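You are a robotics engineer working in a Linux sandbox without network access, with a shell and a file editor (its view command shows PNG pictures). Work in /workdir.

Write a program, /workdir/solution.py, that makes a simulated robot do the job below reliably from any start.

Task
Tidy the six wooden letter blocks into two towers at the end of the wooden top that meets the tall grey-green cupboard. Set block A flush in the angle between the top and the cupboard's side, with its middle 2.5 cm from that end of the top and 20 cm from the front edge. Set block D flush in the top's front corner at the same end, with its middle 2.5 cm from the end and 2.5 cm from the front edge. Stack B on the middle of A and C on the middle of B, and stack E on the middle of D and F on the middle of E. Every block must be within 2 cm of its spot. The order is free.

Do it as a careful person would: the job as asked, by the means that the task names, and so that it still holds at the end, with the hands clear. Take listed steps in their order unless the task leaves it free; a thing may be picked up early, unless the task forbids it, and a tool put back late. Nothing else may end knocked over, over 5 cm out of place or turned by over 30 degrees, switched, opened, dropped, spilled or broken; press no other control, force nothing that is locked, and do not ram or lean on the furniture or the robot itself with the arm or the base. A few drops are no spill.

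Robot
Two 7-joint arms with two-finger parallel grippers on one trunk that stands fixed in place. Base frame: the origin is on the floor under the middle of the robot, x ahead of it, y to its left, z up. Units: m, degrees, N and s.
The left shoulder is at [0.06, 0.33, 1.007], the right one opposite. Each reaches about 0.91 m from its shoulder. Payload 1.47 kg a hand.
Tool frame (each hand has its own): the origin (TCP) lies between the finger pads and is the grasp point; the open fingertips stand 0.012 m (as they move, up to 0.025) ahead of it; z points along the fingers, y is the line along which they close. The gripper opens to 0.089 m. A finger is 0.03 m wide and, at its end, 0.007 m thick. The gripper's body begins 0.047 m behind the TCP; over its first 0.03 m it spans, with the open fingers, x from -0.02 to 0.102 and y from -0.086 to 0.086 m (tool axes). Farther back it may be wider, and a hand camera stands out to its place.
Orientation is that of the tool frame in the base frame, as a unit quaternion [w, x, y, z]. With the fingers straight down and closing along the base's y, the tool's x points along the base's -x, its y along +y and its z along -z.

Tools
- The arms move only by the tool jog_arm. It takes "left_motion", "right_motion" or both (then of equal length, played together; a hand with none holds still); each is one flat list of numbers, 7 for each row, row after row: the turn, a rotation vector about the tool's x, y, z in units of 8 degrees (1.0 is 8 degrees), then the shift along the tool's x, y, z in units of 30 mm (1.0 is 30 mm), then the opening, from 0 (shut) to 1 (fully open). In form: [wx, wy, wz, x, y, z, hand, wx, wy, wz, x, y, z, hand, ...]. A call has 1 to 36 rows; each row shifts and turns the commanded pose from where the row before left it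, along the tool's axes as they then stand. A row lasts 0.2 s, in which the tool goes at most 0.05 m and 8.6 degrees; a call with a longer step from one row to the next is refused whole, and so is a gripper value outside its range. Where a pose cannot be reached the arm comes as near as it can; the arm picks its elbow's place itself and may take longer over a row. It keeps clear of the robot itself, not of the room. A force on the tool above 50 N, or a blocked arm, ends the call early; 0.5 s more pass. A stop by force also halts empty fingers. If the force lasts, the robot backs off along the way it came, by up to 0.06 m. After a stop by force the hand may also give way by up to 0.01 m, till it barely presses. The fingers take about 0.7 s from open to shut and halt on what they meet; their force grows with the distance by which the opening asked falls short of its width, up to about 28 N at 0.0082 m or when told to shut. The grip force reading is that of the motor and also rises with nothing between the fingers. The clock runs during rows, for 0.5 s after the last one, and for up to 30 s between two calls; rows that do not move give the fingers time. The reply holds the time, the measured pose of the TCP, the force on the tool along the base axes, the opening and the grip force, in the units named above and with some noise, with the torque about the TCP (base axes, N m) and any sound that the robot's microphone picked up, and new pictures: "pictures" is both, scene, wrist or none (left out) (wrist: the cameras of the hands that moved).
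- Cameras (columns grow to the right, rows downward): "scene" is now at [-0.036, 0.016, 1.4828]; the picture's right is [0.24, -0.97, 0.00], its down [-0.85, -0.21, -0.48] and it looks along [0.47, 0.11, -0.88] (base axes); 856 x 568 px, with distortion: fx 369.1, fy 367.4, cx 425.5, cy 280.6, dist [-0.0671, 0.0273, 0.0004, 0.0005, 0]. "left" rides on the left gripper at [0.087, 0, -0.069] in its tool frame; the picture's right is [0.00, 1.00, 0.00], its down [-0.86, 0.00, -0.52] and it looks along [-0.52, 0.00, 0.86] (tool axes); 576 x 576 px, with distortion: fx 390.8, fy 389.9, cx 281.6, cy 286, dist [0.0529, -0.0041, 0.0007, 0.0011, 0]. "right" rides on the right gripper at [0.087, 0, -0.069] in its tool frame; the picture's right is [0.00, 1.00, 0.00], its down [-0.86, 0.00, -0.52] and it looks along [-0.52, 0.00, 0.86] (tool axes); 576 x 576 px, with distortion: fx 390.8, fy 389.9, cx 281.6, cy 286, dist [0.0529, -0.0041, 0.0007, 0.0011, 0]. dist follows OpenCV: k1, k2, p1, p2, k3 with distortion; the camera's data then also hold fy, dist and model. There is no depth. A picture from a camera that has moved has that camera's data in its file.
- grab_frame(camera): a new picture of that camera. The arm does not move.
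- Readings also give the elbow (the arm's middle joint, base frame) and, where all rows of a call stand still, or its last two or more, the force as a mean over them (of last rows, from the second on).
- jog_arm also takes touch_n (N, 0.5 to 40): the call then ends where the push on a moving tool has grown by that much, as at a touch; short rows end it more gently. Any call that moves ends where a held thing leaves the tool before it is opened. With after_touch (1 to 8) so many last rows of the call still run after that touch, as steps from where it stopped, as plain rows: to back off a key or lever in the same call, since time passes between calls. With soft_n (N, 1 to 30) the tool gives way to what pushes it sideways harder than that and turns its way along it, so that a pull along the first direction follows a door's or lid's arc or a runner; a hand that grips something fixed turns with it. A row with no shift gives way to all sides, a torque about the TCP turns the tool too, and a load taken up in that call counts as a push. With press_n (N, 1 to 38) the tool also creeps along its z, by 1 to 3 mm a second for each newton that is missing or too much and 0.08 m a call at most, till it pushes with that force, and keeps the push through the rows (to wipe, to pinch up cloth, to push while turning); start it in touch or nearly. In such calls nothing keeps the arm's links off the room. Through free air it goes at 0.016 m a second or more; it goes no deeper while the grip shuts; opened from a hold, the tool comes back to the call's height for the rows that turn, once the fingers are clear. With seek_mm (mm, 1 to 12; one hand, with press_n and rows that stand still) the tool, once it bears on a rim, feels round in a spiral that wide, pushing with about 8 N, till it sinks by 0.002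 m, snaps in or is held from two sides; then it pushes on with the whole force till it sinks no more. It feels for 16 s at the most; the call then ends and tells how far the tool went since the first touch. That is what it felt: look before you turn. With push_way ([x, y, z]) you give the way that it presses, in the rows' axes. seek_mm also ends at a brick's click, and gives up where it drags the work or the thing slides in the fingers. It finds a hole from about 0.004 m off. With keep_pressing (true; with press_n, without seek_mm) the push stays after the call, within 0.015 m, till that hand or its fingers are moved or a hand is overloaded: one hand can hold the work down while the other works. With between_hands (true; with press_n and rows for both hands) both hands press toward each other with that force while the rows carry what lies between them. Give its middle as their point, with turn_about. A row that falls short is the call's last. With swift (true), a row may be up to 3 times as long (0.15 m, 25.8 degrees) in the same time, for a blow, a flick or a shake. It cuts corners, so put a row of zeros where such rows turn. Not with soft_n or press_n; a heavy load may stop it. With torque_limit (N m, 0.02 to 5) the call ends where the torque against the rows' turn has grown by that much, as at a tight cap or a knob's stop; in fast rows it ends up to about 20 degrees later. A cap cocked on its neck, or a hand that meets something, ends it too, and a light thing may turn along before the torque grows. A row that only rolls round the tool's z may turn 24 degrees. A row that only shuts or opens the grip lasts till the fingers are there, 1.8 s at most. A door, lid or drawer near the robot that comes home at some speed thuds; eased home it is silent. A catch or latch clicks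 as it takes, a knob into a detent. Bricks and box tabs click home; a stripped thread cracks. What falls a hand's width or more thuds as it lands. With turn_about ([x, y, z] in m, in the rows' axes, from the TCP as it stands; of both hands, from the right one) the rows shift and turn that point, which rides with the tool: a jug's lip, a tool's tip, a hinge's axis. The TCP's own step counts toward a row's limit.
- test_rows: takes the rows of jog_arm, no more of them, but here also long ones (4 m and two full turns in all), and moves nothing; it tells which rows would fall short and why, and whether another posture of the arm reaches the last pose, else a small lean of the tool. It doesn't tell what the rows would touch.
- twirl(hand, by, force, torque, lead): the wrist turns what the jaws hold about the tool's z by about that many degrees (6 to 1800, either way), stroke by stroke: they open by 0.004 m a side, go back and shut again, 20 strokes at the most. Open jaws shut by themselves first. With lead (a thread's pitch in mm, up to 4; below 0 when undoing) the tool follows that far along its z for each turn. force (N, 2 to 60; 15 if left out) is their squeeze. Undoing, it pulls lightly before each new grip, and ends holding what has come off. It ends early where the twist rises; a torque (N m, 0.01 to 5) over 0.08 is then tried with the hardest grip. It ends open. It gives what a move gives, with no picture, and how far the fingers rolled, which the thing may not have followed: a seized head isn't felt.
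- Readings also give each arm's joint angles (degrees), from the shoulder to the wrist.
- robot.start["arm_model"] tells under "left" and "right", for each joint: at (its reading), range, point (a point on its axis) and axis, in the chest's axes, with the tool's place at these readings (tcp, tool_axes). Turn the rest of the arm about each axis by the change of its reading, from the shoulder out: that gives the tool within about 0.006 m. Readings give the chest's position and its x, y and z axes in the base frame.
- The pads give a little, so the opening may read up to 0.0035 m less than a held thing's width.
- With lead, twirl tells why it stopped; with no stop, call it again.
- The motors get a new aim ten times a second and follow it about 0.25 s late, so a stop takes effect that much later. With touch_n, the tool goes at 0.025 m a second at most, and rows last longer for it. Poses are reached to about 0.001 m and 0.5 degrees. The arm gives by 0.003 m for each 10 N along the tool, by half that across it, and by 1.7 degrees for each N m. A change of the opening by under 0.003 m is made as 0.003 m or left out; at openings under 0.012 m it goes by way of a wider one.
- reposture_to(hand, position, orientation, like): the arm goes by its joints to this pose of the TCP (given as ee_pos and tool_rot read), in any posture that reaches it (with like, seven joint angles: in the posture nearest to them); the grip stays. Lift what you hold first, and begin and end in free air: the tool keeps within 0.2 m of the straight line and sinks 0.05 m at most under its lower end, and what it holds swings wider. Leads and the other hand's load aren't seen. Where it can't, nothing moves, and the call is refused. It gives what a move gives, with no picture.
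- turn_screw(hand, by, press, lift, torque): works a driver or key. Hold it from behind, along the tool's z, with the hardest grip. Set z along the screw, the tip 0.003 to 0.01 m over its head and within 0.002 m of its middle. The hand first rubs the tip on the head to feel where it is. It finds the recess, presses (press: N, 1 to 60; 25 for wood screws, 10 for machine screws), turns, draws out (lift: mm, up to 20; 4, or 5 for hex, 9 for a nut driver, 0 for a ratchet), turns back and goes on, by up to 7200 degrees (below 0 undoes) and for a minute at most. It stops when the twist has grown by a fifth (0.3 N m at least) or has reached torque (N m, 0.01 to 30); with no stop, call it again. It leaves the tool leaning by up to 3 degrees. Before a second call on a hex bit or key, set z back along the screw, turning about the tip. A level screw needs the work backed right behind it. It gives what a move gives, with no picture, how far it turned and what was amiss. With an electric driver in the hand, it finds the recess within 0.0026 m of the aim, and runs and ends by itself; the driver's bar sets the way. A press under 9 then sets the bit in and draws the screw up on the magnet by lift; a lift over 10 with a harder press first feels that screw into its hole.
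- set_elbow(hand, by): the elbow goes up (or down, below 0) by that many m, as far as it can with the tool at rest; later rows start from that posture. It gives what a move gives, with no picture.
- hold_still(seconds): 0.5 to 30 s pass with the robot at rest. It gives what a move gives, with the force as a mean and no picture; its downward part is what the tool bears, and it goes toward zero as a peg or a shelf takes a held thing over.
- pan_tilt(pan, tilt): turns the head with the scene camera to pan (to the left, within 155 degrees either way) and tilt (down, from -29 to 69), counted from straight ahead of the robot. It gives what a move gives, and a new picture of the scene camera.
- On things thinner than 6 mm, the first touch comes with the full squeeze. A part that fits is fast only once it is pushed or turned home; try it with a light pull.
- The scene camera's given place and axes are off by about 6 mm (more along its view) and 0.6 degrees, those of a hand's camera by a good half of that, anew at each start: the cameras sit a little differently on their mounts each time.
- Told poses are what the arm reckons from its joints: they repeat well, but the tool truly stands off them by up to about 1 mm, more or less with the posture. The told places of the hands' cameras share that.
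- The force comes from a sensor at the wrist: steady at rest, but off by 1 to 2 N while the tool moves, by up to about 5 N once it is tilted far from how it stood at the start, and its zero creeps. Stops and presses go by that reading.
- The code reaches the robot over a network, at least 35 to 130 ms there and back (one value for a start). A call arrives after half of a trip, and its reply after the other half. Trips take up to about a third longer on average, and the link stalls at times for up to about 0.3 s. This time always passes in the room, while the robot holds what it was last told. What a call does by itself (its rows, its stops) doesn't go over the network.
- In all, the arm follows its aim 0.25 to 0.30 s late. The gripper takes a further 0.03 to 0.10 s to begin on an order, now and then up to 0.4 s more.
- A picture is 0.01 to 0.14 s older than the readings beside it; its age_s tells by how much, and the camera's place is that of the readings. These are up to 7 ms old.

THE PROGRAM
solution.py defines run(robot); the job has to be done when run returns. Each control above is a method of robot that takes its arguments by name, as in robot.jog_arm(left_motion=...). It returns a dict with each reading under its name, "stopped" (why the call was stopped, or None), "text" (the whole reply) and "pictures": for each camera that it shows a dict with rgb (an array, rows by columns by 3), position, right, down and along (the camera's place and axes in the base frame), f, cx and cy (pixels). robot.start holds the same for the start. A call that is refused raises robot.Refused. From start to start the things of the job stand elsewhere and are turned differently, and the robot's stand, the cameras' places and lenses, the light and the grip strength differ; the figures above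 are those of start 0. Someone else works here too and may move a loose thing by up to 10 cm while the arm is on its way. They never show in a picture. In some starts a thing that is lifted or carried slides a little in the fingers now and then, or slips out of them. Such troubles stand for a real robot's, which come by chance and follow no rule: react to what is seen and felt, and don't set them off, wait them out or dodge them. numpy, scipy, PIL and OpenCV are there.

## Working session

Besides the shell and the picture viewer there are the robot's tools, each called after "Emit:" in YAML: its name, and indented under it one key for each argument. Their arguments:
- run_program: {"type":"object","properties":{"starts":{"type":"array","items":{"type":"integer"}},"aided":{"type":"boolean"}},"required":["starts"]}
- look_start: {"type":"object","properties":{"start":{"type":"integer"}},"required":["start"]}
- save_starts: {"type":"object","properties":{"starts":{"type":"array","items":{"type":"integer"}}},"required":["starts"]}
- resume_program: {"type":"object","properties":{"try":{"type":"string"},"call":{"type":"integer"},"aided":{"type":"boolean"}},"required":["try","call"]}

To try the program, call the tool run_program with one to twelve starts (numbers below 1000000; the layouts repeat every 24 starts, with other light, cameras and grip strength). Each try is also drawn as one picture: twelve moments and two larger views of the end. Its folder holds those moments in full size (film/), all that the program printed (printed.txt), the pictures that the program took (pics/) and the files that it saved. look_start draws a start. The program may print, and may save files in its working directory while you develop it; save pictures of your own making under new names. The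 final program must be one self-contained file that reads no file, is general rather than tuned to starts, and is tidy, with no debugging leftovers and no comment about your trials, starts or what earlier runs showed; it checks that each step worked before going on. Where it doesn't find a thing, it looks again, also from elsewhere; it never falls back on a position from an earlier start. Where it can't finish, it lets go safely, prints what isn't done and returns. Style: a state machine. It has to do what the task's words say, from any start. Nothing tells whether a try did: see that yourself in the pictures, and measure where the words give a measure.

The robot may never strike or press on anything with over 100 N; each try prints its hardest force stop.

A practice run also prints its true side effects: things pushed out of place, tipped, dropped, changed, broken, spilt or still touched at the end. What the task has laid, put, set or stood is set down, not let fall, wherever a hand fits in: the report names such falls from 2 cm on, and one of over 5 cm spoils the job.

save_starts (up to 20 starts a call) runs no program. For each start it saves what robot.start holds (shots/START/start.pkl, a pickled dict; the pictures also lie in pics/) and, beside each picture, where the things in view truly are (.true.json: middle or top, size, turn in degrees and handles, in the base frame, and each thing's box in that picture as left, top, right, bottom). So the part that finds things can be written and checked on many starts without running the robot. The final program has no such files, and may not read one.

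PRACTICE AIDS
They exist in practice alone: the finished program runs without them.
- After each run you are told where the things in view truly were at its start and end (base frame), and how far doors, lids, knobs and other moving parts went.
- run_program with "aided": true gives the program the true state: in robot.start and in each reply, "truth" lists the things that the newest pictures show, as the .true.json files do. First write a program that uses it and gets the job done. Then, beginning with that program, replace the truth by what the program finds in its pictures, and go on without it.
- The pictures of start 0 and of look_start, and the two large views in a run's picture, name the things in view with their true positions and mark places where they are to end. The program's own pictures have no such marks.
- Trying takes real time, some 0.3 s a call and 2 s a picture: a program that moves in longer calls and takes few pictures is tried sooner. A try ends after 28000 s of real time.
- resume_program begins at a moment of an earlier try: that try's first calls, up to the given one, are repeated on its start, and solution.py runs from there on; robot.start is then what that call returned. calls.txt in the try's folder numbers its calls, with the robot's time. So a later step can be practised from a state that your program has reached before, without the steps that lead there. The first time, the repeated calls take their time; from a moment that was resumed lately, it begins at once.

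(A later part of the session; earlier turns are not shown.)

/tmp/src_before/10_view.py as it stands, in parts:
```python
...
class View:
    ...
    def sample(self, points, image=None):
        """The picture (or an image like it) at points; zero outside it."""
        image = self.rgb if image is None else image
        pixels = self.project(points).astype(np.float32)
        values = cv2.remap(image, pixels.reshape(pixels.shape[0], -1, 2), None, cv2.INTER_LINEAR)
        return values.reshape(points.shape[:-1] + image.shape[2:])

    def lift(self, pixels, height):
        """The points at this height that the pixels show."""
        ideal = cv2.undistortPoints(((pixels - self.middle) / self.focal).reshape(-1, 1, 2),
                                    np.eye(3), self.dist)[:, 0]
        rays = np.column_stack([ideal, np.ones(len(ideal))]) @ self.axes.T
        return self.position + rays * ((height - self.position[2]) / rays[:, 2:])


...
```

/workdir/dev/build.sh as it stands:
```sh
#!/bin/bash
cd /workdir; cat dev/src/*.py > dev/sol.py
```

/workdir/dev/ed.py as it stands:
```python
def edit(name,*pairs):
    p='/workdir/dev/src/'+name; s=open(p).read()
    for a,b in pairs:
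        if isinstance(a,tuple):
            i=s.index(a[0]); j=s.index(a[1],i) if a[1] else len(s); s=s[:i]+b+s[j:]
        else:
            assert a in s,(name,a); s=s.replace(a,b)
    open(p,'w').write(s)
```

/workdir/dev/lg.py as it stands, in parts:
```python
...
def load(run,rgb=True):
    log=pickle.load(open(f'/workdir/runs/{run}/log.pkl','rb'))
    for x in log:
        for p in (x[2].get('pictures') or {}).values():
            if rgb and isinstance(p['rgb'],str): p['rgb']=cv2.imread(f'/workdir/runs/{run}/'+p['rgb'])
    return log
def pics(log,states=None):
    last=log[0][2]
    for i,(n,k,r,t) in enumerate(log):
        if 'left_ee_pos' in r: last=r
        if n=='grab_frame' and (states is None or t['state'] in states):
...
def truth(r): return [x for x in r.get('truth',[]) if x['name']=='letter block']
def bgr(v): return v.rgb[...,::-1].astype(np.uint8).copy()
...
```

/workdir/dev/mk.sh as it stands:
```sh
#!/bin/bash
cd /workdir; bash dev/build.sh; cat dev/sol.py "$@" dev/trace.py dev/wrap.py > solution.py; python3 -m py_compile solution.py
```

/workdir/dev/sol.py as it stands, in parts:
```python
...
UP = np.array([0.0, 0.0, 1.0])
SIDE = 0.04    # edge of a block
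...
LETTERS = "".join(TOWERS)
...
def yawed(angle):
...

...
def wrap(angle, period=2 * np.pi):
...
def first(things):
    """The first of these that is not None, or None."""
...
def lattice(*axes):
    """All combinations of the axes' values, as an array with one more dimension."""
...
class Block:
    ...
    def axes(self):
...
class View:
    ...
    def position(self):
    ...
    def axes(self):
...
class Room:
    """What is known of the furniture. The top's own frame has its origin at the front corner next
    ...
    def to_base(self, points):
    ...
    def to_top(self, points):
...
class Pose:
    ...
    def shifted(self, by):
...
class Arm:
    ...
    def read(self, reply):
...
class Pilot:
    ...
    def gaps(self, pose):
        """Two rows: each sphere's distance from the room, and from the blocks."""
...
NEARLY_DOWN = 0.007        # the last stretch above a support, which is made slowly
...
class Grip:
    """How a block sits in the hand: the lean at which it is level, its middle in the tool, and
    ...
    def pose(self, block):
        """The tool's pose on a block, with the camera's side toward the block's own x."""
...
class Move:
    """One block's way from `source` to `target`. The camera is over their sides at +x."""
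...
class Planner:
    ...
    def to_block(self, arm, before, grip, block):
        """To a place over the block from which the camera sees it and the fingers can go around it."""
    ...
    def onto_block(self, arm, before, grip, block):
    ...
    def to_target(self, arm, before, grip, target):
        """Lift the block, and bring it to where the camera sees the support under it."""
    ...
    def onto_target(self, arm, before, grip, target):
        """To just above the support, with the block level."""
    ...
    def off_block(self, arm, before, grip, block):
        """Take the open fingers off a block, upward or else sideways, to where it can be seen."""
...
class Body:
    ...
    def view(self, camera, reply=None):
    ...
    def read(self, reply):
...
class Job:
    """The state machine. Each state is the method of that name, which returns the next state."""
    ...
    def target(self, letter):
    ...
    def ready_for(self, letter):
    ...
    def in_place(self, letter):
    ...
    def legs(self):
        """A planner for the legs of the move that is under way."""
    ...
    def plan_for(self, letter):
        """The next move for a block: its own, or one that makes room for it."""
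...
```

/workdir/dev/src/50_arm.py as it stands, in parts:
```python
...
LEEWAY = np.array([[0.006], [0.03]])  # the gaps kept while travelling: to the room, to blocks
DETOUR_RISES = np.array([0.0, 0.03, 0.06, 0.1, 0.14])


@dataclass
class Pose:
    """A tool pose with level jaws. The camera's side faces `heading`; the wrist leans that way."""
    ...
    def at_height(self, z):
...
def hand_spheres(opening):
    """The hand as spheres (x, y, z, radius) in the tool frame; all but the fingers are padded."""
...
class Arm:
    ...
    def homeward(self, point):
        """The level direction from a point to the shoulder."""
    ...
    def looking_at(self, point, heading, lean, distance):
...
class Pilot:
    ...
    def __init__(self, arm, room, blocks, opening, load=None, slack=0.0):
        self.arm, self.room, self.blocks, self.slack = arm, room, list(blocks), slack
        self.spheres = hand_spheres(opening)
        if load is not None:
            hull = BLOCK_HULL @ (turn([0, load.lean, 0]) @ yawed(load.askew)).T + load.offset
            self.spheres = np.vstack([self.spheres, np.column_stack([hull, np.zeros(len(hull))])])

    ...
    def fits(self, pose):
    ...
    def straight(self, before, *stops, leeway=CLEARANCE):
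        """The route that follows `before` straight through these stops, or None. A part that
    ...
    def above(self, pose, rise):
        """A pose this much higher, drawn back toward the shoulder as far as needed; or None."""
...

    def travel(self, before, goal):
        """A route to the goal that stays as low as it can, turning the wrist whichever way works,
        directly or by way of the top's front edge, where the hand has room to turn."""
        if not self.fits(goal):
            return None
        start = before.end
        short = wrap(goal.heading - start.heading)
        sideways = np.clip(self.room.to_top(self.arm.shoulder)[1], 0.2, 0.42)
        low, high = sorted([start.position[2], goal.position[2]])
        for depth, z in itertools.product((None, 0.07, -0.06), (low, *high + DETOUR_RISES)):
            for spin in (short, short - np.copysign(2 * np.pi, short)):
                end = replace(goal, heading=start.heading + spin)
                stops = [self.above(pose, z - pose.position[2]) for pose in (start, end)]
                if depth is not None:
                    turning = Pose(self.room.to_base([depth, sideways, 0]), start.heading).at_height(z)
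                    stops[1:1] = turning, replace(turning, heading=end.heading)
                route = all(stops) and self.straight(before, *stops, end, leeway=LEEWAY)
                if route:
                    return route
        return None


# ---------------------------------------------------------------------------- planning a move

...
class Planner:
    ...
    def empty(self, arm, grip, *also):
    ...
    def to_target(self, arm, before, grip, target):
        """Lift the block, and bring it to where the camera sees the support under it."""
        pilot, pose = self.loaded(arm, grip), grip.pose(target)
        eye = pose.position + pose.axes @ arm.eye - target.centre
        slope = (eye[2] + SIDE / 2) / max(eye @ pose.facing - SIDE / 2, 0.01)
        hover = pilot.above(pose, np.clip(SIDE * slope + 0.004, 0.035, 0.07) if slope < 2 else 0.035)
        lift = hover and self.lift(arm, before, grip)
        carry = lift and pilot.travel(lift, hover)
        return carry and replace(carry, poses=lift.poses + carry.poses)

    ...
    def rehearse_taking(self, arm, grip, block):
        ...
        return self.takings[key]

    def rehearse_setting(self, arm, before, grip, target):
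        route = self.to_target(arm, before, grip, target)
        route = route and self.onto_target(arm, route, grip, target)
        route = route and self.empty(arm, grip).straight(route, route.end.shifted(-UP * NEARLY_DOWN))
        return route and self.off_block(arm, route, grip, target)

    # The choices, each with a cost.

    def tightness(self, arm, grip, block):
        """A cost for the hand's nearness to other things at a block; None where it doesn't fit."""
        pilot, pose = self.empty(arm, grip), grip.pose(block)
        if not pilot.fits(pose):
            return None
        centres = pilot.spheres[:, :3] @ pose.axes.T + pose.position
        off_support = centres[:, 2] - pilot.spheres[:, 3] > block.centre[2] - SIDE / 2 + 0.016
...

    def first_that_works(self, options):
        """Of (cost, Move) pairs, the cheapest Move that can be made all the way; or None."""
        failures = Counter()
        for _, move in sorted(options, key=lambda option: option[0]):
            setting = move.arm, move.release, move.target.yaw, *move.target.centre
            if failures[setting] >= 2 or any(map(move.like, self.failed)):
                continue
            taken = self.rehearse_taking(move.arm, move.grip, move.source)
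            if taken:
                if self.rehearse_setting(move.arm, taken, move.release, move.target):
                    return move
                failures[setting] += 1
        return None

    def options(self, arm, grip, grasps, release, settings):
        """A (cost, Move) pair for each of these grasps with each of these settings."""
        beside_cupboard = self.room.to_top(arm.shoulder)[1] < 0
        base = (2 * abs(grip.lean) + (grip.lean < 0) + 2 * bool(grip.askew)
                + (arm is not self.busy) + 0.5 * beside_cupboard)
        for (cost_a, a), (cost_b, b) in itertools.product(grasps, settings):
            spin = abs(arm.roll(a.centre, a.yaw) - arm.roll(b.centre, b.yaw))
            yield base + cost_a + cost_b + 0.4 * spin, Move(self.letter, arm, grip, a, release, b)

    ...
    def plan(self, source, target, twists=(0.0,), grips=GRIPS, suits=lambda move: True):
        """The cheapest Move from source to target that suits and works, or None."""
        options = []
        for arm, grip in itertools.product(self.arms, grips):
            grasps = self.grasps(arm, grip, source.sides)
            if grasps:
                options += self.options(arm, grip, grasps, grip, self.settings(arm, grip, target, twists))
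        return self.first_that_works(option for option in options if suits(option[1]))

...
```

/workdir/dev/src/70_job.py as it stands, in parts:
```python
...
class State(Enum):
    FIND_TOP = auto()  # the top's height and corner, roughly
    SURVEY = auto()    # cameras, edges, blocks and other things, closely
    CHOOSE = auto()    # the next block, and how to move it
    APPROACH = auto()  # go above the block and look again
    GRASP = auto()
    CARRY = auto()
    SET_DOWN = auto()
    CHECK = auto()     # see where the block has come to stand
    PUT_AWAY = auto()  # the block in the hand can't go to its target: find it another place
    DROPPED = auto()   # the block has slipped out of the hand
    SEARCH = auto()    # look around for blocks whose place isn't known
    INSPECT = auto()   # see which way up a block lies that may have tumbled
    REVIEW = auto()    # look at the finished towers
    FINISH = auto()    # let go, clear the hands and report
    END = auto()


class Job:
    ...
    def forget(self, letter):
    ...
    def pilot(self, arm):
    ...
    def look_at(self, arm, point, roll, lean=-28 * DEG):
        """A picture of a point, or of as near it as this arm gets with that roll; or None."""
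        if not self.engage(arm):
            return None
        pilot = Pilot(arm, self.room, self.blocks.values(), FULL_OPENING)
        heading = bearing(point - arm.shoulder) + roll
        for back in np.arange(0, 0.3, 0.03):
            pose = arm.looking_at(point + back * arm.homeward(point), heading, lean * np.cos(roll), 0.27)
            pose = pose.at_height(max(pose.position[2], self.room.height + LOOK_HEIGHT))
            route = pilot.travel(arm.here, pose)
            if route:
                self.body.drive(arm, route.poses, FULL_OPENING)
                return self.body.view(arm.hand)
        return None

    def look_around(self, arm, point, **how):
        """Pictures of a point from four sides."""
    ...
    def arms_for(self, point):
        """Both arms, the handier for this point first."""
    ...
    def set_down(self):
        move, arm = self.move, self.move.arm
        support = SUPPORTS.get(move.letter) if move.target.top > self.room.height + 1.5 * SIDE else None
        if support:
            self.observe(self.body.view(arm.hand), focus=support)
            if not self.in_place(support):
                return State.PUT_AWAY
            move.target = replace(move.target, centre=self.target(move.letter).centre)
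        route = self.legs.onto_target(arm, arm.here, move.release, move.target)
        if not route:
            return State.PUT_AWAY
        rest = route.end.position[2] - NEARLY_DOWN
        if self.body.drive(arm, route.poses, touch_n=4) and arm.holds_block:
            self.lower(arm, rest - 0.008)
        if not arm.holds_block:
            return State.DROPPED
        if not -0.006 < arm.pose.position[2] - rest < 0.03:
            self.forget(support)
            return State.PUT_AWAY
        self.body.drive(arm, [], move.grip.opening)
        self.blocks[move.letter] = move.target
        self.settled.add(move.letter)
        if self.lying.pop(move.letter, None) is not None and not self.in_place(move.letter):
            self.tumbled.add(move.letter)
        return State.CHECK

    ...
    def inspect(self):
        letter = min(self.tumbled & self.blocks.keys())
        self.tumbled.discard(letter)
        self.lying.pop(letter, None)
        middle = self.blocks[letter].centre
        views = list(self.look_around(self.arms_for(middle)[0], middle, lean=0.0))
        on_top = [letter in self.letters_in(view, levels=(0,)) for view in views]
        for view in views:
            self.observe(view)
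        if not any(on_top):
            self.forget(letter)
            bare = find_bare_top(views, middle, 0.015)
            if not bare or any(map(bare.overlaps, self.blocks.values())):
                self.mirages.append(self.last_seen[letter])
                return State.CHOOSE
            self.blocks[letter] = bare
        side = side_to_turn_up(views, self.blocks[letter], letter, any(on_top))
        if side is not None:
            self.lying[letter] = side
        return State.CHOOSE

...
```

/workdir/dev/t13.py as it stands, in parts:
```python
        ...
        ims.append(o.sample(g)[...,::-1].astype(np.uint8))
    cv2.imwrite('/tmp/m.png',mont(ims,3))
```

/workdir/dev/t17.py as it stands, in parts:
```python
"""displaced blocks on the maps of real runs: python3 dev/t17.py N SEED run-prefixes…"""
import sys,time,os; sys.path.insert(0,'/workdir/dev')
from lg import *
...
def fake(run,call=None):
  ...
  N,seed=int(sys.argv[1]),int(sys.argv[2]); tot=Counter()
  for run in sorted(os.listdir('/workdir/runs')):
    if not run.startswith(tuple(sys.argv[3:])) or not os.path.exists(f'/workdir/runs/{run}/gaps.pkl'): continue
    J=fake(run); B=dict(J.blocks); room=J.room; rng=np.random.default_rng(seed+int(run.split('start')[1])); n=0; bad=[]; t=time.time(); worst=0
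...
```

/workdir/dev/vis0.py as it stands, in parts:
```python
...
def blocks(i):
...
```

```bash
cd /workdir/dev; cp -r src /tmp/src_b2; cp sol.py /tmp/sol_b2.py; cat > t20.py <<'E'
"""audit of the loaded routes on real maps: python3 t20.py prefixes"""
import sys,time,os; sys.path.insert(0,'/workdir/dev')
from lg import *
from t17 import fake, show
def go(arm,route): arm.pose=replace(route.end,heading=wrap(route.end.heading)); arm.joints=route.joints; arm.axes=route.end.axes
def risk(J,poses,grip):
    P=np.array([J.room.to_top(p.position+p.axes@grip.offset) for p in poses]); w=np.exp(-np.arange(len(P))/9.)+.15
    scale=.03*np.sqrt(np.maximum(P[:,2]-.02,.02)/.068)
    edge=np.where(P[:,1]<.09,1.5,1)
    p=np.where(P[:,0]<0,1,np.minimum(.35*edge*np.exp(-P[:,0]/scale),1))
    return (p*w).sum()/w.sum(), P
seen=set(); R=[];H=[];N=[]
for run in sorted(os.listdir('/workdir/runs'),reverse=True):
    if not run.startswith(tuple(sys.argv[1:])) or not os.path.exists(f'/workdir/runs/{run}/gaps.pkl'): continue
    k=int(run.split('start')[1])%24
    if k in seen: continue
    seen.add(k); J=fake(run); out=[]; t=time.time()
    for step in range(16):
        L=first(n for n in LETTERS if J.ready_for(n) and not J.in_place(n))
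        if L is None: break
        m=J.move=J.plan_for(L)
        if not m: out.append('NONE '+L); break
        a=m.arm; J.busy=a
        r=J.legs.to_block(a,a.here,m.grip,m.source); go(a,r)
        r=J.legs.onto_block(a,a.here,m.grip,m.source); go(a,r)
        r=J.legs.to_target(a,a.here,m.release,m.target); go(a,r); x,P=risk(J,r.poses,m.grip); R.append(x); N.append(len(P))
        over=P[:,2].max()-max(P[-1,2],.088); H.append(over)
        out.append('%s%s%s:%d/%.1f%s'%(m.letter,a.hand[0],'' if J.room.to_top(m.target.centre)[1]<.06 else '*',len(P),100*x,'^%d'%round(over*100) if over>.005 else ''))
        r=J.legs.onto_target(a,a.here,m.release,m.target); go(a,r); a.pose=a.pose.shifted(-UP*NEARLY_DOWN)
        J.blocks[m.letter]=m.target; J.settled.add(m.letter)
        r=J.legs.off_block(a,a.here,m.release,m.target); go(a,r)
    print(k,*out,round(time.time()-t),flush=True)
print('moves',len(R),'risk sum per layout/6 %.2f%%'%(100*np.sum(R)/len(seen)/6),'rows',np.mean(N),'over',np.mean(H))
E
OMP_NUM_THREADS=1 python3 t20.py 014 015 016 018 019
```

```text
14 Al:30/0.1^3 Bl:11/0.1 Cl:12/1.2 Dl:16/5.9 El:15/2.8 Fl:13/8.1 1
13 Al:30/0.1^3 Bl:54/1.7 Cl:15/1.2 Dl:17/5.8 El:16/2.7 Fl:15/6.4 2
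12 Al:30/0.1^3 Bl:12/0.0 Cl:15/1.8 Dl:19/6.2 El:16/2.1 Fl:15/6.7 8
11 Al:49/2.5^3 Bl:10/0.0 Cl:11/1.3 Dl:16/5.9 El:41/2.4 Fl:13/6.9 1
10 Al:48/2.4^3 Bl:11/0.0 Cl:11/1.3 Dl:17/5.8 El:15/2.8 Fl:14/6.2 1
9 Al:49/2.5^3 Bl:13/0.0 Cl:15/1.2 Dl:19/5.7 El:17/2.6 Fl:17/6.0 2
8 Ar:54/39.1^3 Br:41/1.9 Cr:12/1.1 Dr:17/5.8 Er:15/2.4 Fr:14/6.7 4
7 Al:49/2.5^3 Bl:48/1.7 Cl:15/1.2 Dl:18/5.8 El:42/2.3 Fl:16/6.1 2
6 Al:22/0.2^3 Bl:11/0.0 Cl:12/1.3 Dl:19/6.6 El:15/2.3 Fl:15/6.2 2
5 Al:49/2.5^3 Bl:13/0.1 Cl:16/1.3 Dl:19/6.2 El:16/2.3 Fl:16/6.1 5
1 Al:51/2.5^3 Bl:12/0.0 Cl:13/0.8 Dl:18/5.8 El:16/2.7 Fl:16/5.8 1
0 Al:30/0.1^3 Bl:11/0.0 Cl:12/1.2 Dl:17/5.8 El:14/3.1 Fl:14/8.2 1
3 Al*:16/0.0 Ar:10/0.0 Br*:7/0.0 Br:13/0.1 Cr:39/2.4 Dr:20/6.5 Er:16/2.2 Fr:15/7.1 14
23 Al*:16/0.0 Ar:7/0.0 Br:40/1.9 Cr:12/1.4 Dr:20/6.5 El:15/2.4 Fl:15/6.7 46
21 Al:20/0.0 Bl:12/0.0 Cl:16/0.9 Dl:18/5.8 El:16/2.7 Fl:16/8.2 3
15 Al:49/2.4^3 Bl:12/0.0 Cl:13/1.2 Dl:18/5.8 El:40/2.2 Fl:15/6.6 1
4 Al:31/0.1^3 Bl:48/1.7 Cl:15/1.2 Dl:18/5.8 El:17/2.5 Fl:16/7.0 4
2 Ar:18/0.0 Br:10/0.1 Cr:11/1.1 Dr:16/5.8 Er:15/2.6 Fr:13/6.7 1
22 Al:49/2.5^3 Bl:54/1.7 Cl:11/0.8 Dl:17/5.8 El:15/2.7 Fl:14/8.7 2
18 Al:22/0.2^3 Bl:11/0.0 Cl:15/1.2 Dl:17/5.9 El:15/2.9 Fl:15/7.1 1
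16 Al:49/2.5^3 Bl:11/0.1 Cl:17/2.2 Dl:17/6.4 El:15/2.4 Fl:42/8.0 1
17 Al*:16/0.0 Ar:15/0.0 Br:46/1.8 Cr:16/0.8 Dr:20/6.5 El:16/2.3 Fl:15/6.7 47
moves 136 risk sum per layout/6 3.36% rows 20.654411764705884 over 0.003750000000000023
```

```bash
cd /workdir/dev; cat > /tmp/e.py <<'E'
import sys; sys.path.insert(0,'/workdir/dev')
from ed import edit
edit('50_arm.py',
("DETOUR_RISES = np.array([0.0, 0.03, 0.06, 0.1, 0.14])\n",
 "DETOUR_RISES = np.array([0.0, 0.03, 0.06, 0.1, 0.14])\nINLAND = (0.14, 0.13)  # blocks are carried this far from the front edge and the end, in case they slip\n"),
("        self.spheres = hand_spheres(opening)\n        if load is not None:\n",
 "        self.spheres, self.loaded = hand_spheres(opening), load is not None\n        if self.loaded:\n"),
(("    def travel(self, before, goal):","# ---------------------------------------------------------------------------- planning a move"),
'''    def ways(self, start, end):
        """Pairs of places to pass between two poses, the best first. The wrist turns from the one
        to the other; near the top's front edge it has the most room for that."""
        ends = [self.room.to_top(pose.position)[:2] for pose in (start, end)]
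        sideways = np.clip(self.room.to_top(self.arm.shoulder)[1], 0.2, 0.42)
        inland, inside, outside = ([(depth, sideways)] * 2 for depth in (INLAND[0], 0.07, -0.06))
        return (np.maximum(ends, INLAND), inland, (), inside) if self.loaded else ((), inside, outside)

    def travel(self, before, goal):
        """A route to the goal that stays as low as it can, turning the wrist whichever way works."""
        if not self.fits(goal):
            return None
        start = before.end
        short = wrap(goal.heading - start.heading)
        low, high = sorted([start.position[2], goal.position[2]])
        for way, z in itertools.product(self.ways(start, goal), (low, *high + DETOUR_RISES)):
            for spin in (short, short - np.copysign(2 * np.pi, short)):
                end = replace(goal, heading=start.heading + spin)
                stops = [self.above(pose, z - pose.position[2]) for pose in (start, end)]
                if all(stops):
                    stops[1:1] = [Pose(self.room.to_base([*place, 0]), stop.heading).at_height(z)
                                  if not self.loaded else
                                  replace(stop, position=self.room.to_base([*place, stop.position[2] - self.room.height]))
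                                  for place, stop in zip(way, stops)]
                    route = self.straight(before, *stops, end, leeway=LEEWAY)
                    if route:
                        return route
        return None


'''))
E
python3 /tmp/e.py; cd ..; bash dev/build.sh; cd dev; OMP_NUM_THREADS=1 python3 t20.py 014 015 016 018 019
```

```text
14 Al:34/0.1^3 Bl:12/0.1 Cl:15/0.8 Dl:22/1.7 El:16/2.3 Fl:19/2.9 1
13 Al:34/0.1^3 Bl:56/0.7^6 Cl:21/0.7 Dl:24/1.5 El:17/2.1 Fl:19/2.7 2
12 Al:34/0.1^3 Bl:13/0.1 Cl:22/1.1 Dl:25/1.8 El:17/1.6 Fl:20/2.4 8
11 Al:46/0.5^3 Bl:11/0.1 Cl:13/0.9 Dl:22/1.6 El:47/0.8 Fl:31/2.6 1
10 Al:46/0.5^3 Bl:12/0.0 Cl:14/0.9 Dl:22/1.6 El:16/2.3 Fl:18/2.8 1
9 Al:47/0.5^3 Bl:13/0.0 Cl:21/0.7 Dl:24/1.5 El:19/1.8 Fl:21/2.3 2
8 Ar:20/0.0 Br:40/2.2 Cr:15/0.9 Dr:19/2.3 Er:19/1.5 Fr:18/2.8 6
7 Al:47/0.5^3 Bl:49/0.8^6 Cl:35/1.8 Dl:22/3.0 El:18/2.0 Fl:21/2.4 3
6 Al:36/0.4^3 Bl:12/0.1 Cl:15/0.9 Dl:24/2.2 El:17/1.8 Fl:19/2.4 2
5 Al:47/0.5^3 Bl:13/0.1 Cl:22/0.8 Dl:25/1.8 El:18/1.6 Fl:22/2.0 3
1 Al:49/0.5^3 Bl:13/0.1 Cl:15/0.5 Dl:33/2.0 El:18/2.0 Fl:26/3.0 2
0 Al:34/0.1^3 Bl:12/0.1 Cl:15/0.8 Dl:22/3.0 El:16/2.3 Fl:20/2.8 1
3 Al*:16/0.0 Ar:10/0.0 Br*:7/0.0 Br:13/0.1 Cr*:12/0.8 Cr:14/0.6 Dr:22/1.6 Er:18/1.4 Fr:15/7.3 30
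23 Al*:16/0.0 Ar:7/0.0 Br:14/0.1 Cr:12/1.4 Dr:22/1.6 El:29/1.6 Fl:22/3.5 49
21 Al:21/0.0 Bl:13/0.0 Cl:37/1.5 Dl:24/1.5 El:18/2.0 Fl:22/2.6 3
15 Al:34/0.1^3 Bl:13/0.1 Cl:16/0.8 Dl:22/3.0 El:46/0.8 Fl:20/2.5 1
4 Al:35/0.1^3 Bl:47/2.0 Cl:21/0.7 Dl:18/5.8 El:18/2.0 Fl:20/2.6 5
2 Ar:21/0.0 Br:12/0.1 Cr:14/0.8 Dr:18/2.3 Er:16/1.9 Fr:17/3.2 2
22 Al:46/0.5^3 Bl:56/0.8^6 Cl:13/0.6 Dl:22/3.0 El:16/2.3 Fl:20/2.9 3
18 Al:36/0.4^3 Bl:11/0.0 Cl:36/1.9 Dl:23/1.6 El:16/2.3 Fl:19/2.8 2
16 Al:34/0.1^3 Bl:12/0.1 Cl:21/0.7 Dl:25/1.8 El:16/1.9 Fl:20/2.7 2
17 Al*:16/0.0 Ar:15/0.0 Bl*:9/0.0 Br:14/0.1 Cr:16/0.8 Dr:22/1.6 El:18/1.6 Fl:22/3.5 73
moves 138 risk sum per layout/6 1.42% rows 22.42753623188406 over 0.004782608695652197
```

```bash
cd /workdir/dev; cat > /tmp/e.py <<'E'
import sys; sys.path.insert(0,'/workdir/dev')
from ed import edit
edit('50_arm.py',
(("                    stops[1:1] = [Pose(","                    route = self.straight(before, *stops, end"),
'''                    stops[1:1] = [Pose(place, stop.heading, stop.lean * self.loaded).at_height(stop.position[2])
                                  for place, stop in zip(way, stops)]
'''),
(("        ends = [self.room.to_top(pose.position)[:2]","    def travel("),
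'''        ends = self.room.to_top(np.array([start.position, end.position]))
        sideways = np.clip(self.room.to_top(self.arm.shoulder)[1], 0.2, 0.42)
        inland, inside, outside = (self.room.to_base([(depth, sideways, 0)] * 2)
                                   for depth in (INLAND[0], 0.07, -0.06))
        if self.loaded:
            return self.room.to_base(np.maximum(ends, INLAND)), inland, (), inside
        return (), inside, outside

'''),
("INLAND = (0.14, 0.13)  # blocks are carried this far from the front edge and the end, in case they slip",
 "INLAND = (0.14, 0.13, 0.0)  # a block may slip: it is carried this far from the top's front and end"),
(("    def rehearse_setting(","    # The choices"),
'''    def rehearse_setting(self, arm, before, grip, target):
        """The route that carries the block to its target, if it can be set down there; or None."""
        carry = self.to_target(arm, before, grip, target)
        route = carry and self.onto_target(arm, carry, grip, target)
        route = route and self.empty(arm, grip).straight(route, route.end.shifted(-UP * NEARLY_DOWN))
        return route and self.off_block(arm, route, grip, target) and carry

'''),
(("    def first_that_works(","    def options("),
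'''    def best_that_works(self, options):
        """Of (cost, Move) pairs, the cheapest Move that can be made all the way; or None. The few
        cheapest that work are also charged for how long and how high they carry the block."""
        failures, working = Counter(), []
        for cost, move in sorted(options, key=lambda option: option[0]):
            setting = move.arm, move.release, move.target.yaw, *move.target.centre
            if failures[setting] >= 2 or any(map(move.like, self.failed)):
                continue
            taken = self.rehearse_taking(move.arm, move.grip, move.source)
            carry = taken and self.rehearse_setting(move.arm, taken, move.release, move.target)
            if carry:
                exposure = sum(pose.position[2] - self.room.height for pose in carry.poses)
                working.append((cost + exposure, move))
            elif taken:
                failures[setting] += 1
            if working and (len(working) == 6 or min(total for total, _ in working) < cost + 2.5):
                break
        return min(working, key=lambda option: option[0])[1] if working else None

'''),
("self.first_that_works(","self.best_that_works("))
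E
python3 /tmp/e.py; cd ..; bash dev/build.sh; cd dev; OMP_NUM_THREADS=1 python3 t20.py 014 015 016 018 019
```

```text
14 Al:21/0.0 Bl:12/0.1 Cl:15/0.8 Dl:22/3.1 El:16/2.3 Fl:19/2.9 4
13 Al:21/0.0 Bl:14/0.0 Cl:21/0.7 Dl:24/1.5 El:17/2.1 Fl:19/2.7 5
12 Al:34/0.1^3 Bl:13/0.1 Cl:22/1.1 Dl:25/1.8 El:17/1.6 Fl:20/2.4 12
11 Al:46/0.5^3 Bl:11/0.1 Cl:13/0.9 Dl:22/1.6 El:17/2.2 Fl:18/2.9 3
10 Al:46/0.5^3 Bl:12/0.0 Cl:14/0.9 Dl:22/1.6 El:16/2.3 Fl:18/2.8 3
9 Al:21/0.0 Bl:13/0.0 Cl:15/1.2 Dl:24/1.5 El:19/1.8 Fl:21/2.3 4
8 Ar:20/0.0 Br:18/0.0 Cr:15/0.9 Dr:19/2.3 Er:17/1.8 Fr:18/2.8 6
7 Al:47/0.5^3 Bl:13/0.0 Cl:20/0.8 Dl:22/3.0 El:18/2.0 Fl:21/2.4 3
6 Al:36/0.4^3 Bl:12/0.1 Cl:15/0.9 Dl:24/2.2 El:16/1.7 Fl:19/2.2 4
5 Al:21/0.0 Bl:13/0.1 Cl:16/1.4 Dl:25/1.8 El:18/1.6 Fl:20/2.2 2
1 Al:49/0.5^3 Bl:13/0.1 Cl:15/0.5 Dl:24/1.5 El:18/2.0 Fl:20/2.4 2
0 Al:21/0.0 Bl:12/0.1 Cl:15/0.8 Dl:22/3.0 El:16/2.3 Fl:20/2.8 3
3 Al*:16/0.0 Ar:10/0.0 Br*:7/0.0 Br:13/0.1 Cr*:12/0.8 Cr:14/0.6 Dr:22/1.6 Er:18/1.4 Fr:15/7.3 31
23 Al*:16/0.0 Ar:7/0.0 Br:14/0.1 Cr:12/1.4 Dr:22/1.6 El:17/1.8 Fl:15/6.7 49
21 Al:21/0.0 Bl:13/0.0 Cl:15/0.5 Dl:24/1.5 El:18/2.0 Fl:22/2.6 3
15 Al:58/0.5^3 Bl:13/0.1 Cl:16/0.8 Dl:22/3.0 El:18/2.0 Fl:20/2.5 3
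4 Al:35/0.1^3 Bl:13/0.0 Cl:21/0.7 Dl:24/1.5 El:18/2.0 Fl:18/7.1 7
2 Ar:21/0.0 Br:12/0.1 Cr:14/0.8 Dr:18/2.3 Er:16/1.9 Fr:17/3.2 2
22 Al:46/0.5^3 Bl:13/0.1 Cl:13/0.6 Dl:23/1.6 El:16/2.3 Fl:20/2.9 3
18 Al:36/0.4^3 Bl:11/0.0 Cl:20/0.8 Dl:23/1.6 El:16/2.3 Fl:19/2.8 3
16 Al:21/0.0 Bl:12/0.1 Cl:21/0.7 Dl:25/1.8 El:16/1.9 Fl:20/2.7 3
17 Al*:16/0.0 Ar:15/0.0 Bl*:9/0.0 Br:14/0.1 Cr:16/0.8 Dr:22/1.6 El:18/1.6 Fl:20/2.3 66
moves 138 risk sum per layout/6 1.38% rows 19.318840579710145 over 0.0021739130434782834
```

```bash
cd /workdir/dev; cat > /tmp/e.py <<'E'
import sys; sys.path.insert(0,'/workdir/dev')
from ed import edit
edit('50_arm.py',
(("    def best_that_works(","    def options("),
'''    def exposure(self, carry):
        """A cost for carrying a block long, high or near the front edge."""
        depth, _, height = self.room.to_top(np.array([pose.position for pose in carry.poses])).T
        return np.sum(height * INLAND[0] / np.clip(depth, 0.03, INLAND[0]))

    def best_that_works(self, options):
        """Of (cost, Move) pairs, the best of the few cheapest that can be made all the way; or None."""
        failures, working = Counter(), []
        for cost, move in sorted(options, key=lambda option: option[0]):
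            setting = move.arm, move.release, move.target.yaw, *move.target.centre
            if len(working) == 6 or failures[setting] >= 2 or any(map(move.like, self.failed)):
                continue
            taken = self.rehearse_taking(move.arm, move.grip, move.source)
            carry = taken and self.rehearse_setting(move.arm, taken, move.release, move.target)
            if carry:
                working.append((cost + self.exposure(carry), move))
            elif taken:
                failures[setting] += 1
        return min(working, key=lambda option: option[0])[1] if working else None

'''))
E
python3 /tmp/e.py; cd ..; bash dev/build.sh; cd dev; OMP_NUM_THREADS=1 python3 t20.py 014 015 016 018 019
```

```text
14 Al:21/0.0 Bl:12/0.1 Cl:15/0.8 Dl:22/1.7 El:16/2.3 Fl:19/2.9 6
13 Al:21/0.0 Bl:14/0.0 Cl:21/0.7 Dl:24/1.5 El:17/2.1 Fl:19/2.7 13
12 Al:34/0.1^3 Bl:13/0.1 Cl:16/1.2 Dl:25/1.8 El:17/1.8 Fl:20/2.4 19
11 Al:46/0.5^3 Bl:11/0.1 Cl:13/0.9 Dl:22/1.6 El:17/2.2 Fl:18/2.9 8
10 Al:46/0.5^3 Bl:12/0.0 Cl:14/0.9 Dl:22/1.6 El:16/2.3 Fl:18/2.8 10
9 Al:21/0.0 Bl:13/0.0 Cl:15/1.2 Dl:24/1.5 El:19/1.8 Fl:21/2.3 12
8 Ar:20/0.0 Br:18/0.0 Cr:15/0.9 Dr:19/2.3 Er:17/1.8 Fr:18/2.8 11
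7 Al:47/0.5^3 Bl:13/0.0 Cl:15/1.3 Dl:24/1.5 El:18/2.0 Fl:21/2.4 11
6 Al:36/0.4^3 Bl:12/0.1 Cl:14/1.0 Dl:24/2.2 El:16/1.7 Fl:18/2.2 11
5 Al:21/0.0 Bl:13/0.1 Cl:16/1.4 Dl:25/1.8 El:18/1.6 Fl:20/2.2 10
1 Al:49/0.5^3 Bl:13/0.1 Cl:15/0.5 Dl:24/1.5 El:18/2.0 Fl:20/2.4 8
0 Al:21/0.0 Bl:11/0.1 Cl:15/0.8 Dl:22/1.6 El:16/2.3 Fl:20/2.8 6
3 Al*:16/0.0 Ar:10/0.0 Br*:7/0.0 Br:13/0.1 Cr*:12/0.8 Cr:14/0.6 Dr:22/1.6 Er:18/1.4 Fr:20/2.3 62
23 Al*:16/0.0 Ar:7/0.0 Br:14/0.1 Cr:12/1.4 Dr:22/1.6 El:17/1.8 Fl:18/2.3 92
21 Al:21/0.0 Bl:13/0.0 Cl:15/0.5 Dl:24/1.5 El:18/2.0 Fl:22/2.6 17
15 Al:58/0.5^3 Bl:13/0.1 Cl:16/0.8 Dl:24/1.5 El:18/2.0 Fl:20/2.5 5
4 Al:35/0.1^3 Bl:13/0.0 Cl:21/0.7 Dl:24/1.5 El:18/2.0 Fl:23/3.3 15
2 Ar:21/0.0 Br:12/0.1 Cr:14/0.8 Dr:18/2.3 Er:16/1.9 Fr:18/2.8 9
22 Al:46/0.5^3 Bl:13/0.1 Cl:13/0.6 Dl:23/1.6 El:16/2.3 Fl:20/2.9 13
18 Al:36/0.4^3 Bl:11/0.0 Cl:14/0.9 Dl:23/1.6 El:16/2.0 Fl:19/2.5 7
16 Al:21/0.0 Bl:12/0.1 Cl:21/0.7 Dl:25/1.8 El:16/1.9 Fl:20/2.7 16
17 Al*:16/0.0 Ar:15/0.0 Bl*:9/0.0 Br:14/0.1 Cr:16/0.8 Dl:23/1.3 El:18/1.6 Fl:20/2.3 113
moves 138 risk sum per layout/6 1.23% rows 19.31159420289855 over 0.0021739130434782834
```

```bash
cd /workdir/dev; cat > /tmp/e.py <<'E'
import sys; sys.path.insert(0,'/workdir/dev')
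from ed import edit
edit('50_arm.py',
("hover = pilot.above(pose, np.clip(SIDE * slope + 0.004, 0.035, 0.07) if slope < 2 else 0.035)",
 "hover = pilot.above(pose, np.clip(SIDE * slope + 0.004, SIDE, 0.07) if slope < 2 else SIDE)"))
edit('70_job.py',
("""        if not -0.006 < arm.pose.position[2] - rest < 0.03:
            self.forget(support)
            return State.PUT_AWAY
""","""        early = arm.pose.position[2] - rest  # by how much the block has slid down in the fingers
        if not -0.006 < early < SIDE - 0.003:
            self.forget(support)
            return State.DROPPED if self.setbacks and early > 0 else State.PUT_AWAY
"""),
("    DROPPED = auto()   # the block has slipped out of the hand",
 "    DROPPED = auto()   # the block has slipped out of the hand, or is left where it touches down"),
("""        for back in np.arange(0, 0.3, 0.03):
            pose = arm.looking_at(point + back * arm.homeward(point), heading, lean * np.cos(roll), 0.27)
""","""        home, off_cupboard = arm.homeward(point), yawed(self.room.yaw)[:, 1]
        shifts = lattice(np.arange(0, 0.3, 0.03), [0, 0.04, 0.08, 0.12]).reshape(-1, 2) @ [home, off_cupboard]
        for shift in sorted(shifts, key=length):
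            pose = arm.looking_at(point + shift, heading, lean * np.cos(roll), 0.27)
"""),
("""        middle = self.blocks[letter].centre
        views = list(self.look_around(self.arms_for(middle)[0], middle, lean=0.0))
""","""        middle, views = self.blocks[letter].centre, []
        for arm in self.arms_for(middle):
            if len(views) < 4:
                views += [view for view in self.look_around(arm, middle, lean=0.0) if view.shows(middle)]
"""))
edit('10_view.py',
("    def lift(self, pixels, height):",
'''    def shows(self, middle):
        """Whether a block with this middle is in the picture, clear of the fingers."""
        return self.sample(middle + lattice(*[(-SIDE / 2, SIDE / 2)] * 3), self.usable).min() > 0.99

    def lift(self, pixels, height):'''))
E
python3 /tmp/e.py; cd ..; bash dev/build.sh; cat dev/x_tumble.py; cat dev/x_fetch.py | head -40
```

```text
# ---- practice-only experiment: tumble blocks on purpose, then forget about it
_survey = Job.survey
def _s(self):
    nxt = _survey(self)
    k = int(abs(self.room.corner[0]) * 20 + abs(self.room.corner[1]) * 20)
    for j, L in enumerate('AC'):
        self.lying[L] = self.blocks[L].yaw + (k + j) % 3 * np.pi / 2
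    return nxt
Job.survey = _s

# ---- practice-only experiment: try the fetching grips on free blocks
_todo = [g for g in FETCHING_GRIPS[24:] if g.askew >= 0]
def _c(self):
    if self.move and self.move.letter in self.blocks:
        b, t = self.blocks[self.move.letter], self.move.target
        print('     off', ((b.centre - t.centre)[:2] * 1000).round(), round(wrap(b.yaw - t.yaw, np.pi / 2) / DEG), 'widths', [round(x[2][self.move.arm.hand + '_grip_width'] * 1000) for x in LOG.log[-11:] if 'left_ee_pos' in x[2]])
    if any(l not in self.blocks for l in LETTERS if l not in self.left): return State.SEARCH
    self.tumbled.clear()
    while _todo:
        g = _todo.pop(0)
        for L in sorted(self.blocks, key=lambda L: self.tries[L]):
            P, b = self.planner(L), self.blocks[L]
            P.arms = [self.busy]
            self.move = first(P.plan(b, p, grips=[g]) for p in P.free_places(b, b)[:3])
            if self.move:
                self.tries[L] += 1
                print('o%d' % round(g.offset[2] * 1000), end=' ')
                return State.APPROACH
        print('none', round(g.lean / DEG), round(g.askew / DEG))
    return State.FINISH
Job.choose = _c
```

```bash
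cd /workdir/dev; cat > mkres.py <<'E'
"""python3 mkres.py RUN CALL STATE [settled] [tumbled]: practice patch that picks a job up from a logged moment"""
import sys,base64,zlib; sys.path.insert(0,'/workdir/dev')
from lg import *
run,call,state=sys.argv[1],int(sys.argv[2]),sys.argv[3]
log=load(run,False); t=log[call][3]; st=dict(log[0][2]); st.pop('truth',None)
blob=base64.b64encode(zlib.compress(pickle.dumps((st,t,pickle.load(open(f'/workdir/runs/{run}/gaps.pkl','rb')).astype(np.float16))))).decode()
open('/workdir/dev/x_resume.py','w').write(f'''
import base64, zlib, pickle
_st, _t, _g = pickle.loads(zlib.decompress(base64.b64decode("{blob}")))
_init = Job.__init__
def _i(self, robot):
    now = robot.start; robot.start = _st; _init(self, robot)
    self.body.read(now); self.body.mounts.update(_t['mounts'])
    self.body.openings = {{h: a.width for h, a in self.body.arms.items()}}
    self.room = Room(*_t['room'][:2]); self.room.cupboard_front = _t['room'][2]; self.room.gaps = _g.astype(float)
    pickle.dump(self.room.gaps, open('gaps.pkl', 'wb'))
    self.blocks = {{k: Block(*v) for k, v in _t['blocks'].items()}}
    m = _t['move']; g = Grip(m[2], m[3]); self.busy = self.body.arms[m[1]]
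    self.move = Move(m[0], self.busy, g, Block(m[4], m[5]), g, Block(m[6], m[7]))
    self.settled = set("{sys.argv[4] if len(sys.argv)>4 else ''}"); self.tumbled = set("{sys.argv[5] if len(sys.argv)>5 else ''}")
    if self.busy.holds_block: self.body.openings[m[1]] = 0.0
Job.__init__ = _i
Job.find_top = lambda self: State.{state}
''')
E
python3 mkres.py 019_start29 54 DROPPED A; cd ..; bash dev/mk.sh dev/x_resume.py; sed -n 50,58p runs/019_start29/calls.txt | cut -c1-150
```

```text
50 121.5 s jog_arm
51 121.7 s grab_frame
52 126.6 s jog_arm
53 128.2 s jog_arm
54 131.8 s jog_arm
55 132.9 s jog_arm
56 134.3 s jog_arm
57 134.4 s grab_frame
58 140.7 s jog_arm
```

Emit:
resume_program:
  try: "019_start29"
  call: 54
  aided: true

```text
start 29: the program ran to its end; ended at 806 s after 230 calls; force stops 0; side effects: none; picture: runs/020_start29/film.png
truly, at the start (base frame, m): letter block middle [0.612, 0.288, 0.87], turned -88.0 degrees; letter block middle [0.598, 0.124, 0.87], turned 105.0 degrees; letter block middle [0.477, 0.124, 0.87], turned 167.0 degrees; letter block middle [0.48, 0.29, 0.87], turned 90.0 degrees; letter block middle [0.61, 0.2, 0.87], turned 90.0 degrees; letter block middle [0.497, 0.218, 0.87], turned 172.0 degrees; used nappy middle [0.51, 0.4, 0.877]; wipes warmer lid middle [0.789, 0.11, 0.959], turned to -0.0 degrees (shut 0.0, open 105.0); wipes warmer power button middle [0.711, 0.18, 0.87], slid to -0.0 (shut 0.0, open 0.002); wipes warmer middle [0.788, 0.11, 0.901], turned -90.0 degrees; baby scale tare button middle [0.594, 0.53, 0.877], slid to -0.0 (shut 0.0, open 0.002); fresh nappy middle [0.5, 0.58, 0.861]; linen cupboard door middle [0.538, -0.434, 1.07], turned to 0.0 degrees (shut 0.0,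 open 100.0)
truly, at the end (base frame, m): letter block middle [0.606, -0.147, 0.87], turned 180.0 degrees; letter block middle [0.607, -0.146, 0.91], turned 90.0 degrees; letter block middle [0.608, -0.147, 0.95], turned -90.0 degrees; letter block middle [0.431, -0.147, 0.87], turned 0.0 degrees; letter block middle [0.433, -0.147, 0.91], turned 0.0 degrees; letter block middle [0.434, -0.146, 0.95], turned 180.0 degrees; linen cupboard door middle [0.538, -0.434, 1.07], turned to 0.0 degrees (shut 0.0, open 100.0); used nappy middle [0.51, 0.4, 0.877]; fresh nappy middle [0.5, 0.58, 0.861]; baby scale tare button middle [0.594, 0.53, 0.877], slid to -0.0 (shut 0.0, open 0.002)
truly, parts that move: wipes warmer lid turns from 0 (shut) to 105 (open) degrees: -0 at the start, -0 to -0 on the way, -0 at the end; wipes warmer power button slides from 0 (shut) to 2 (open) mm: -0 at the start, -0 to -0 on the way, -0 at the end; baby scale tare button slides from 0 (shut) to 2 (open) mm: -0 at the start, -0 to -0 on the way, -0 at the end; linen cupboard door turns from 0 (shut) to 100 (open) degrees: 0 at the start, 0 to 0 on the way, 0 at the end; bath thermometer power button slides from 0 (shut) to 2 (open) mm: -0 at the start, -0 to -0 on the way, -0 at the end; top care drawer slides from 0 (shut) to 376 (open) mm: 0 at the start, 0 to 0 on the way, 0 at the end; cleaning cupboard door turns from 0 (shut) to 100 (open) degrees: 0 at the start, 0 to 0 on the way, 0 at the end
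0 find_top>DROPPED
3 dropped>CHOOSE
3 choose>SEARCH
13 search>INSPECT
32 inspect {'B': 112} 0
32 B:l l13 h112>90 [ 0.535 -0.042  0.87 ]
42 choose>INSPECT
50 inspect {'B': 0} 0
50 A:l l-50 h-90>0 [ 0.625 -0.043  0.87 ]
61 A:l l26 h90>90 
71 B:l l0 h-90>90 [ 0.535 -0.042  0.87 ]
   [77 jog_arm t=390.6] stopped in row 26 (left hand): the held thing left the tool; the commanded pose is now the measured one
77 carry>DROPPED
80 dropped>CHOOSE
80 choose>SEARCH
88 search>INSPECT
96 inspect {'B': 154} 0
96 B:l l40TIP h154>-90 [0.565 0.018 0.87 ]
108 choose>INSPECT
117 inspect {} 0
117 B:l l33 h90>90 
   [122 jog_arm t=529.6] stopped in row 5 (left hand): the held thing left the tool; the commanded pose is now the measured one
122 carry>DROPPED
125 dropped>CHOOSE
125 choose>INSPECT
133 inspect {'B': 0} 0
133 B:l l0 h-90>90 [0.565 0.018 0.87 ]
143 choose>INSPECT
151 inspect {} 0
151 B:l l33 h90>90 
163 C:l l40 h-14>90 
174 D:l l13 h-90>180 
185 E:l l13 h-90>180 
196 F:l l13 h82>90 
   [201 jog_arm t=736.9] heard: thud | stopped in row 14 (left hand): the held thing left the tool; the commanded pose is now the measured one
201 carry>DROPPED
204 dropped>CHOOSE
204 choose>INSPECT
212 inspect {} 0
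212 F:l l13 h81>90 
Both towers stand.
cpu 161
```

```bash
cd /workdir/dev; cat > a1.py <<'E'
from lg import *
log=load('020_start29')
ims=[]
for i,t,v,r,last in pics(log):
    T=truth(r)
    if len(T)==6 and t['state'] in('inspect','dropped','check') and i<165: print(i,t['state'],v.camera,{k:T[1].get(k) for k in T[1] if k in('centre','tilt','turn')})
    if t['state']=='inspect' and 108<i<152:
        im=bgr(v); cv2.putText(im,f"{i} {t['state']}",(5,25),0,0.8,(0,0,255),2); ims.append(im[:400,88:488])
W=4
while len(ims)%W: ims.append(np.zeros_like(ims[0]))
cv2.imwrite('/tmp/m.png',np.vstack([np.hstack(ims[k:k+W]) for k in range(0,len(ims),W)]))
print(T[1])
E
OMP_NUM_THREADS=1 python3 a1.py | cut -c1-200
```

```text
3 dropped left {'centre': [0.583, -0.102, 0.87], 'tilt': 90}
15 inspect right {'centre': [0.583, -0.102, 0.87], 'tilt': 90}
17 inspect right {'centre': [0.583, -0.102, 0.87], 'tilt': 90}
19 inspect right {'centre': [0.583, -0.102, 0.87], 'tilt': 90}
21 inspect right {'centre': [0.583, -0.102, 0.87], 'tilt': 90}
26 inspect left {'centre': [0.583, -0.102, 0.87], 'tilt': 90}
28 inspect left {'centre': [0.583, -0.102, 0.87], 'tilt': 90}
30 inspect left {'centre': [0.583, -0.102, 0.87], 'tilt': 90}
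32 inspect left {'centre': [0.583, -0.102, 0.87], 'tilt': 90}
42 check left {'centre': [0.536, -0.044, 0.87], 'tilt': 90}
44 inspect left {'centre': [0.536, -0.044, 0.87], 'tilt': 90}
46 inspect left {'centre': [0.536, -0.044, 0.87], 'tilt': 90}
48 inspect left {'centre': [0.536, -0.044, 0.87], 'tilt': 90}
50 inspect left {'centre': [0.536, -0.044, 0.87], 'tilt': 90}
61 check left {'centre': [0.536, -0.044, 0.87], 'tilt': 90}
71 check left {'centre': [0.536, -0.044, 0.87], 'tilt': 90}
80 dropped left {'centre': [0.547, -0.044, 0.87], 'tilt': 90}
90 inspect left {'centre': [0.547, -0.044, 0.87], 'tilt': 90}
92 inspect left {'centre': [0.547, -0.044, 0.87], 'tilt': 90}
94 inspect left {'centre': [0.547, -0.044, 0.87], 'tilt': 90}
96 inspect left {'centre': [0.547, -0.044, 0.87], 'tilt': 90}
108 check left {'centre': [0.566, 0.012, 0.87], 'tilt': 90}
111 inspect left {'centre': [0.566, 0.012, 0.87], 'tilt': 90}
113 inspect left {'centre': [0.566, 0.012, 0.87], 'tilt': 90}
115 inspect left {'centre': [0.566, 0.012, 0.87], 'tilt': 90}
117 inspect left {'centre': [0.566, 0.012, 0.87], 'tilt': 90}
125 dropped left {'centre': [0.566, 0.011, 0.87], 'tilt': 90}
127 inspect left {'centre': [0.566, 0.011, 0.87], 'tilt': 90}
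129 inspect left {'centre': [0.566, 0.011, 0.87], 'tilt': 90}
131 inspect left {'centre': [0.566, 0.011, 0.87], 'tilt': 90}
133 inspect left {'centre': [0.566, 0.011, 0.87], 'tilt': 90}
143 check left {'centre': [0.566, 0.018, 0.87], 'tilt': 90}
145 inspect left {'centre': [0.566, 0.018, 0.87], 'tilt': 90}
147 inspect left {'centre': [0.566, 0.018, 0.87], 'tilt': 90}
149 inspect left {'centre': [0.566, 0.018, 0.87], 'tilt': 90}
151 inspect left {'centre': [0.566, 0.018, 0.87], 'tilt': 90}
163 check left {'centre': [0.607, -0.146, 0.91], 'tilt': 90}
{'name': 'letter block', 'centre': [0.607, -0.146, 0.91], 'size': [0.04, 0.04, 0.04], 'yaw': 90.0, 'tilt': 90, 'foot_top_z': [0.89, 0.93]}
```

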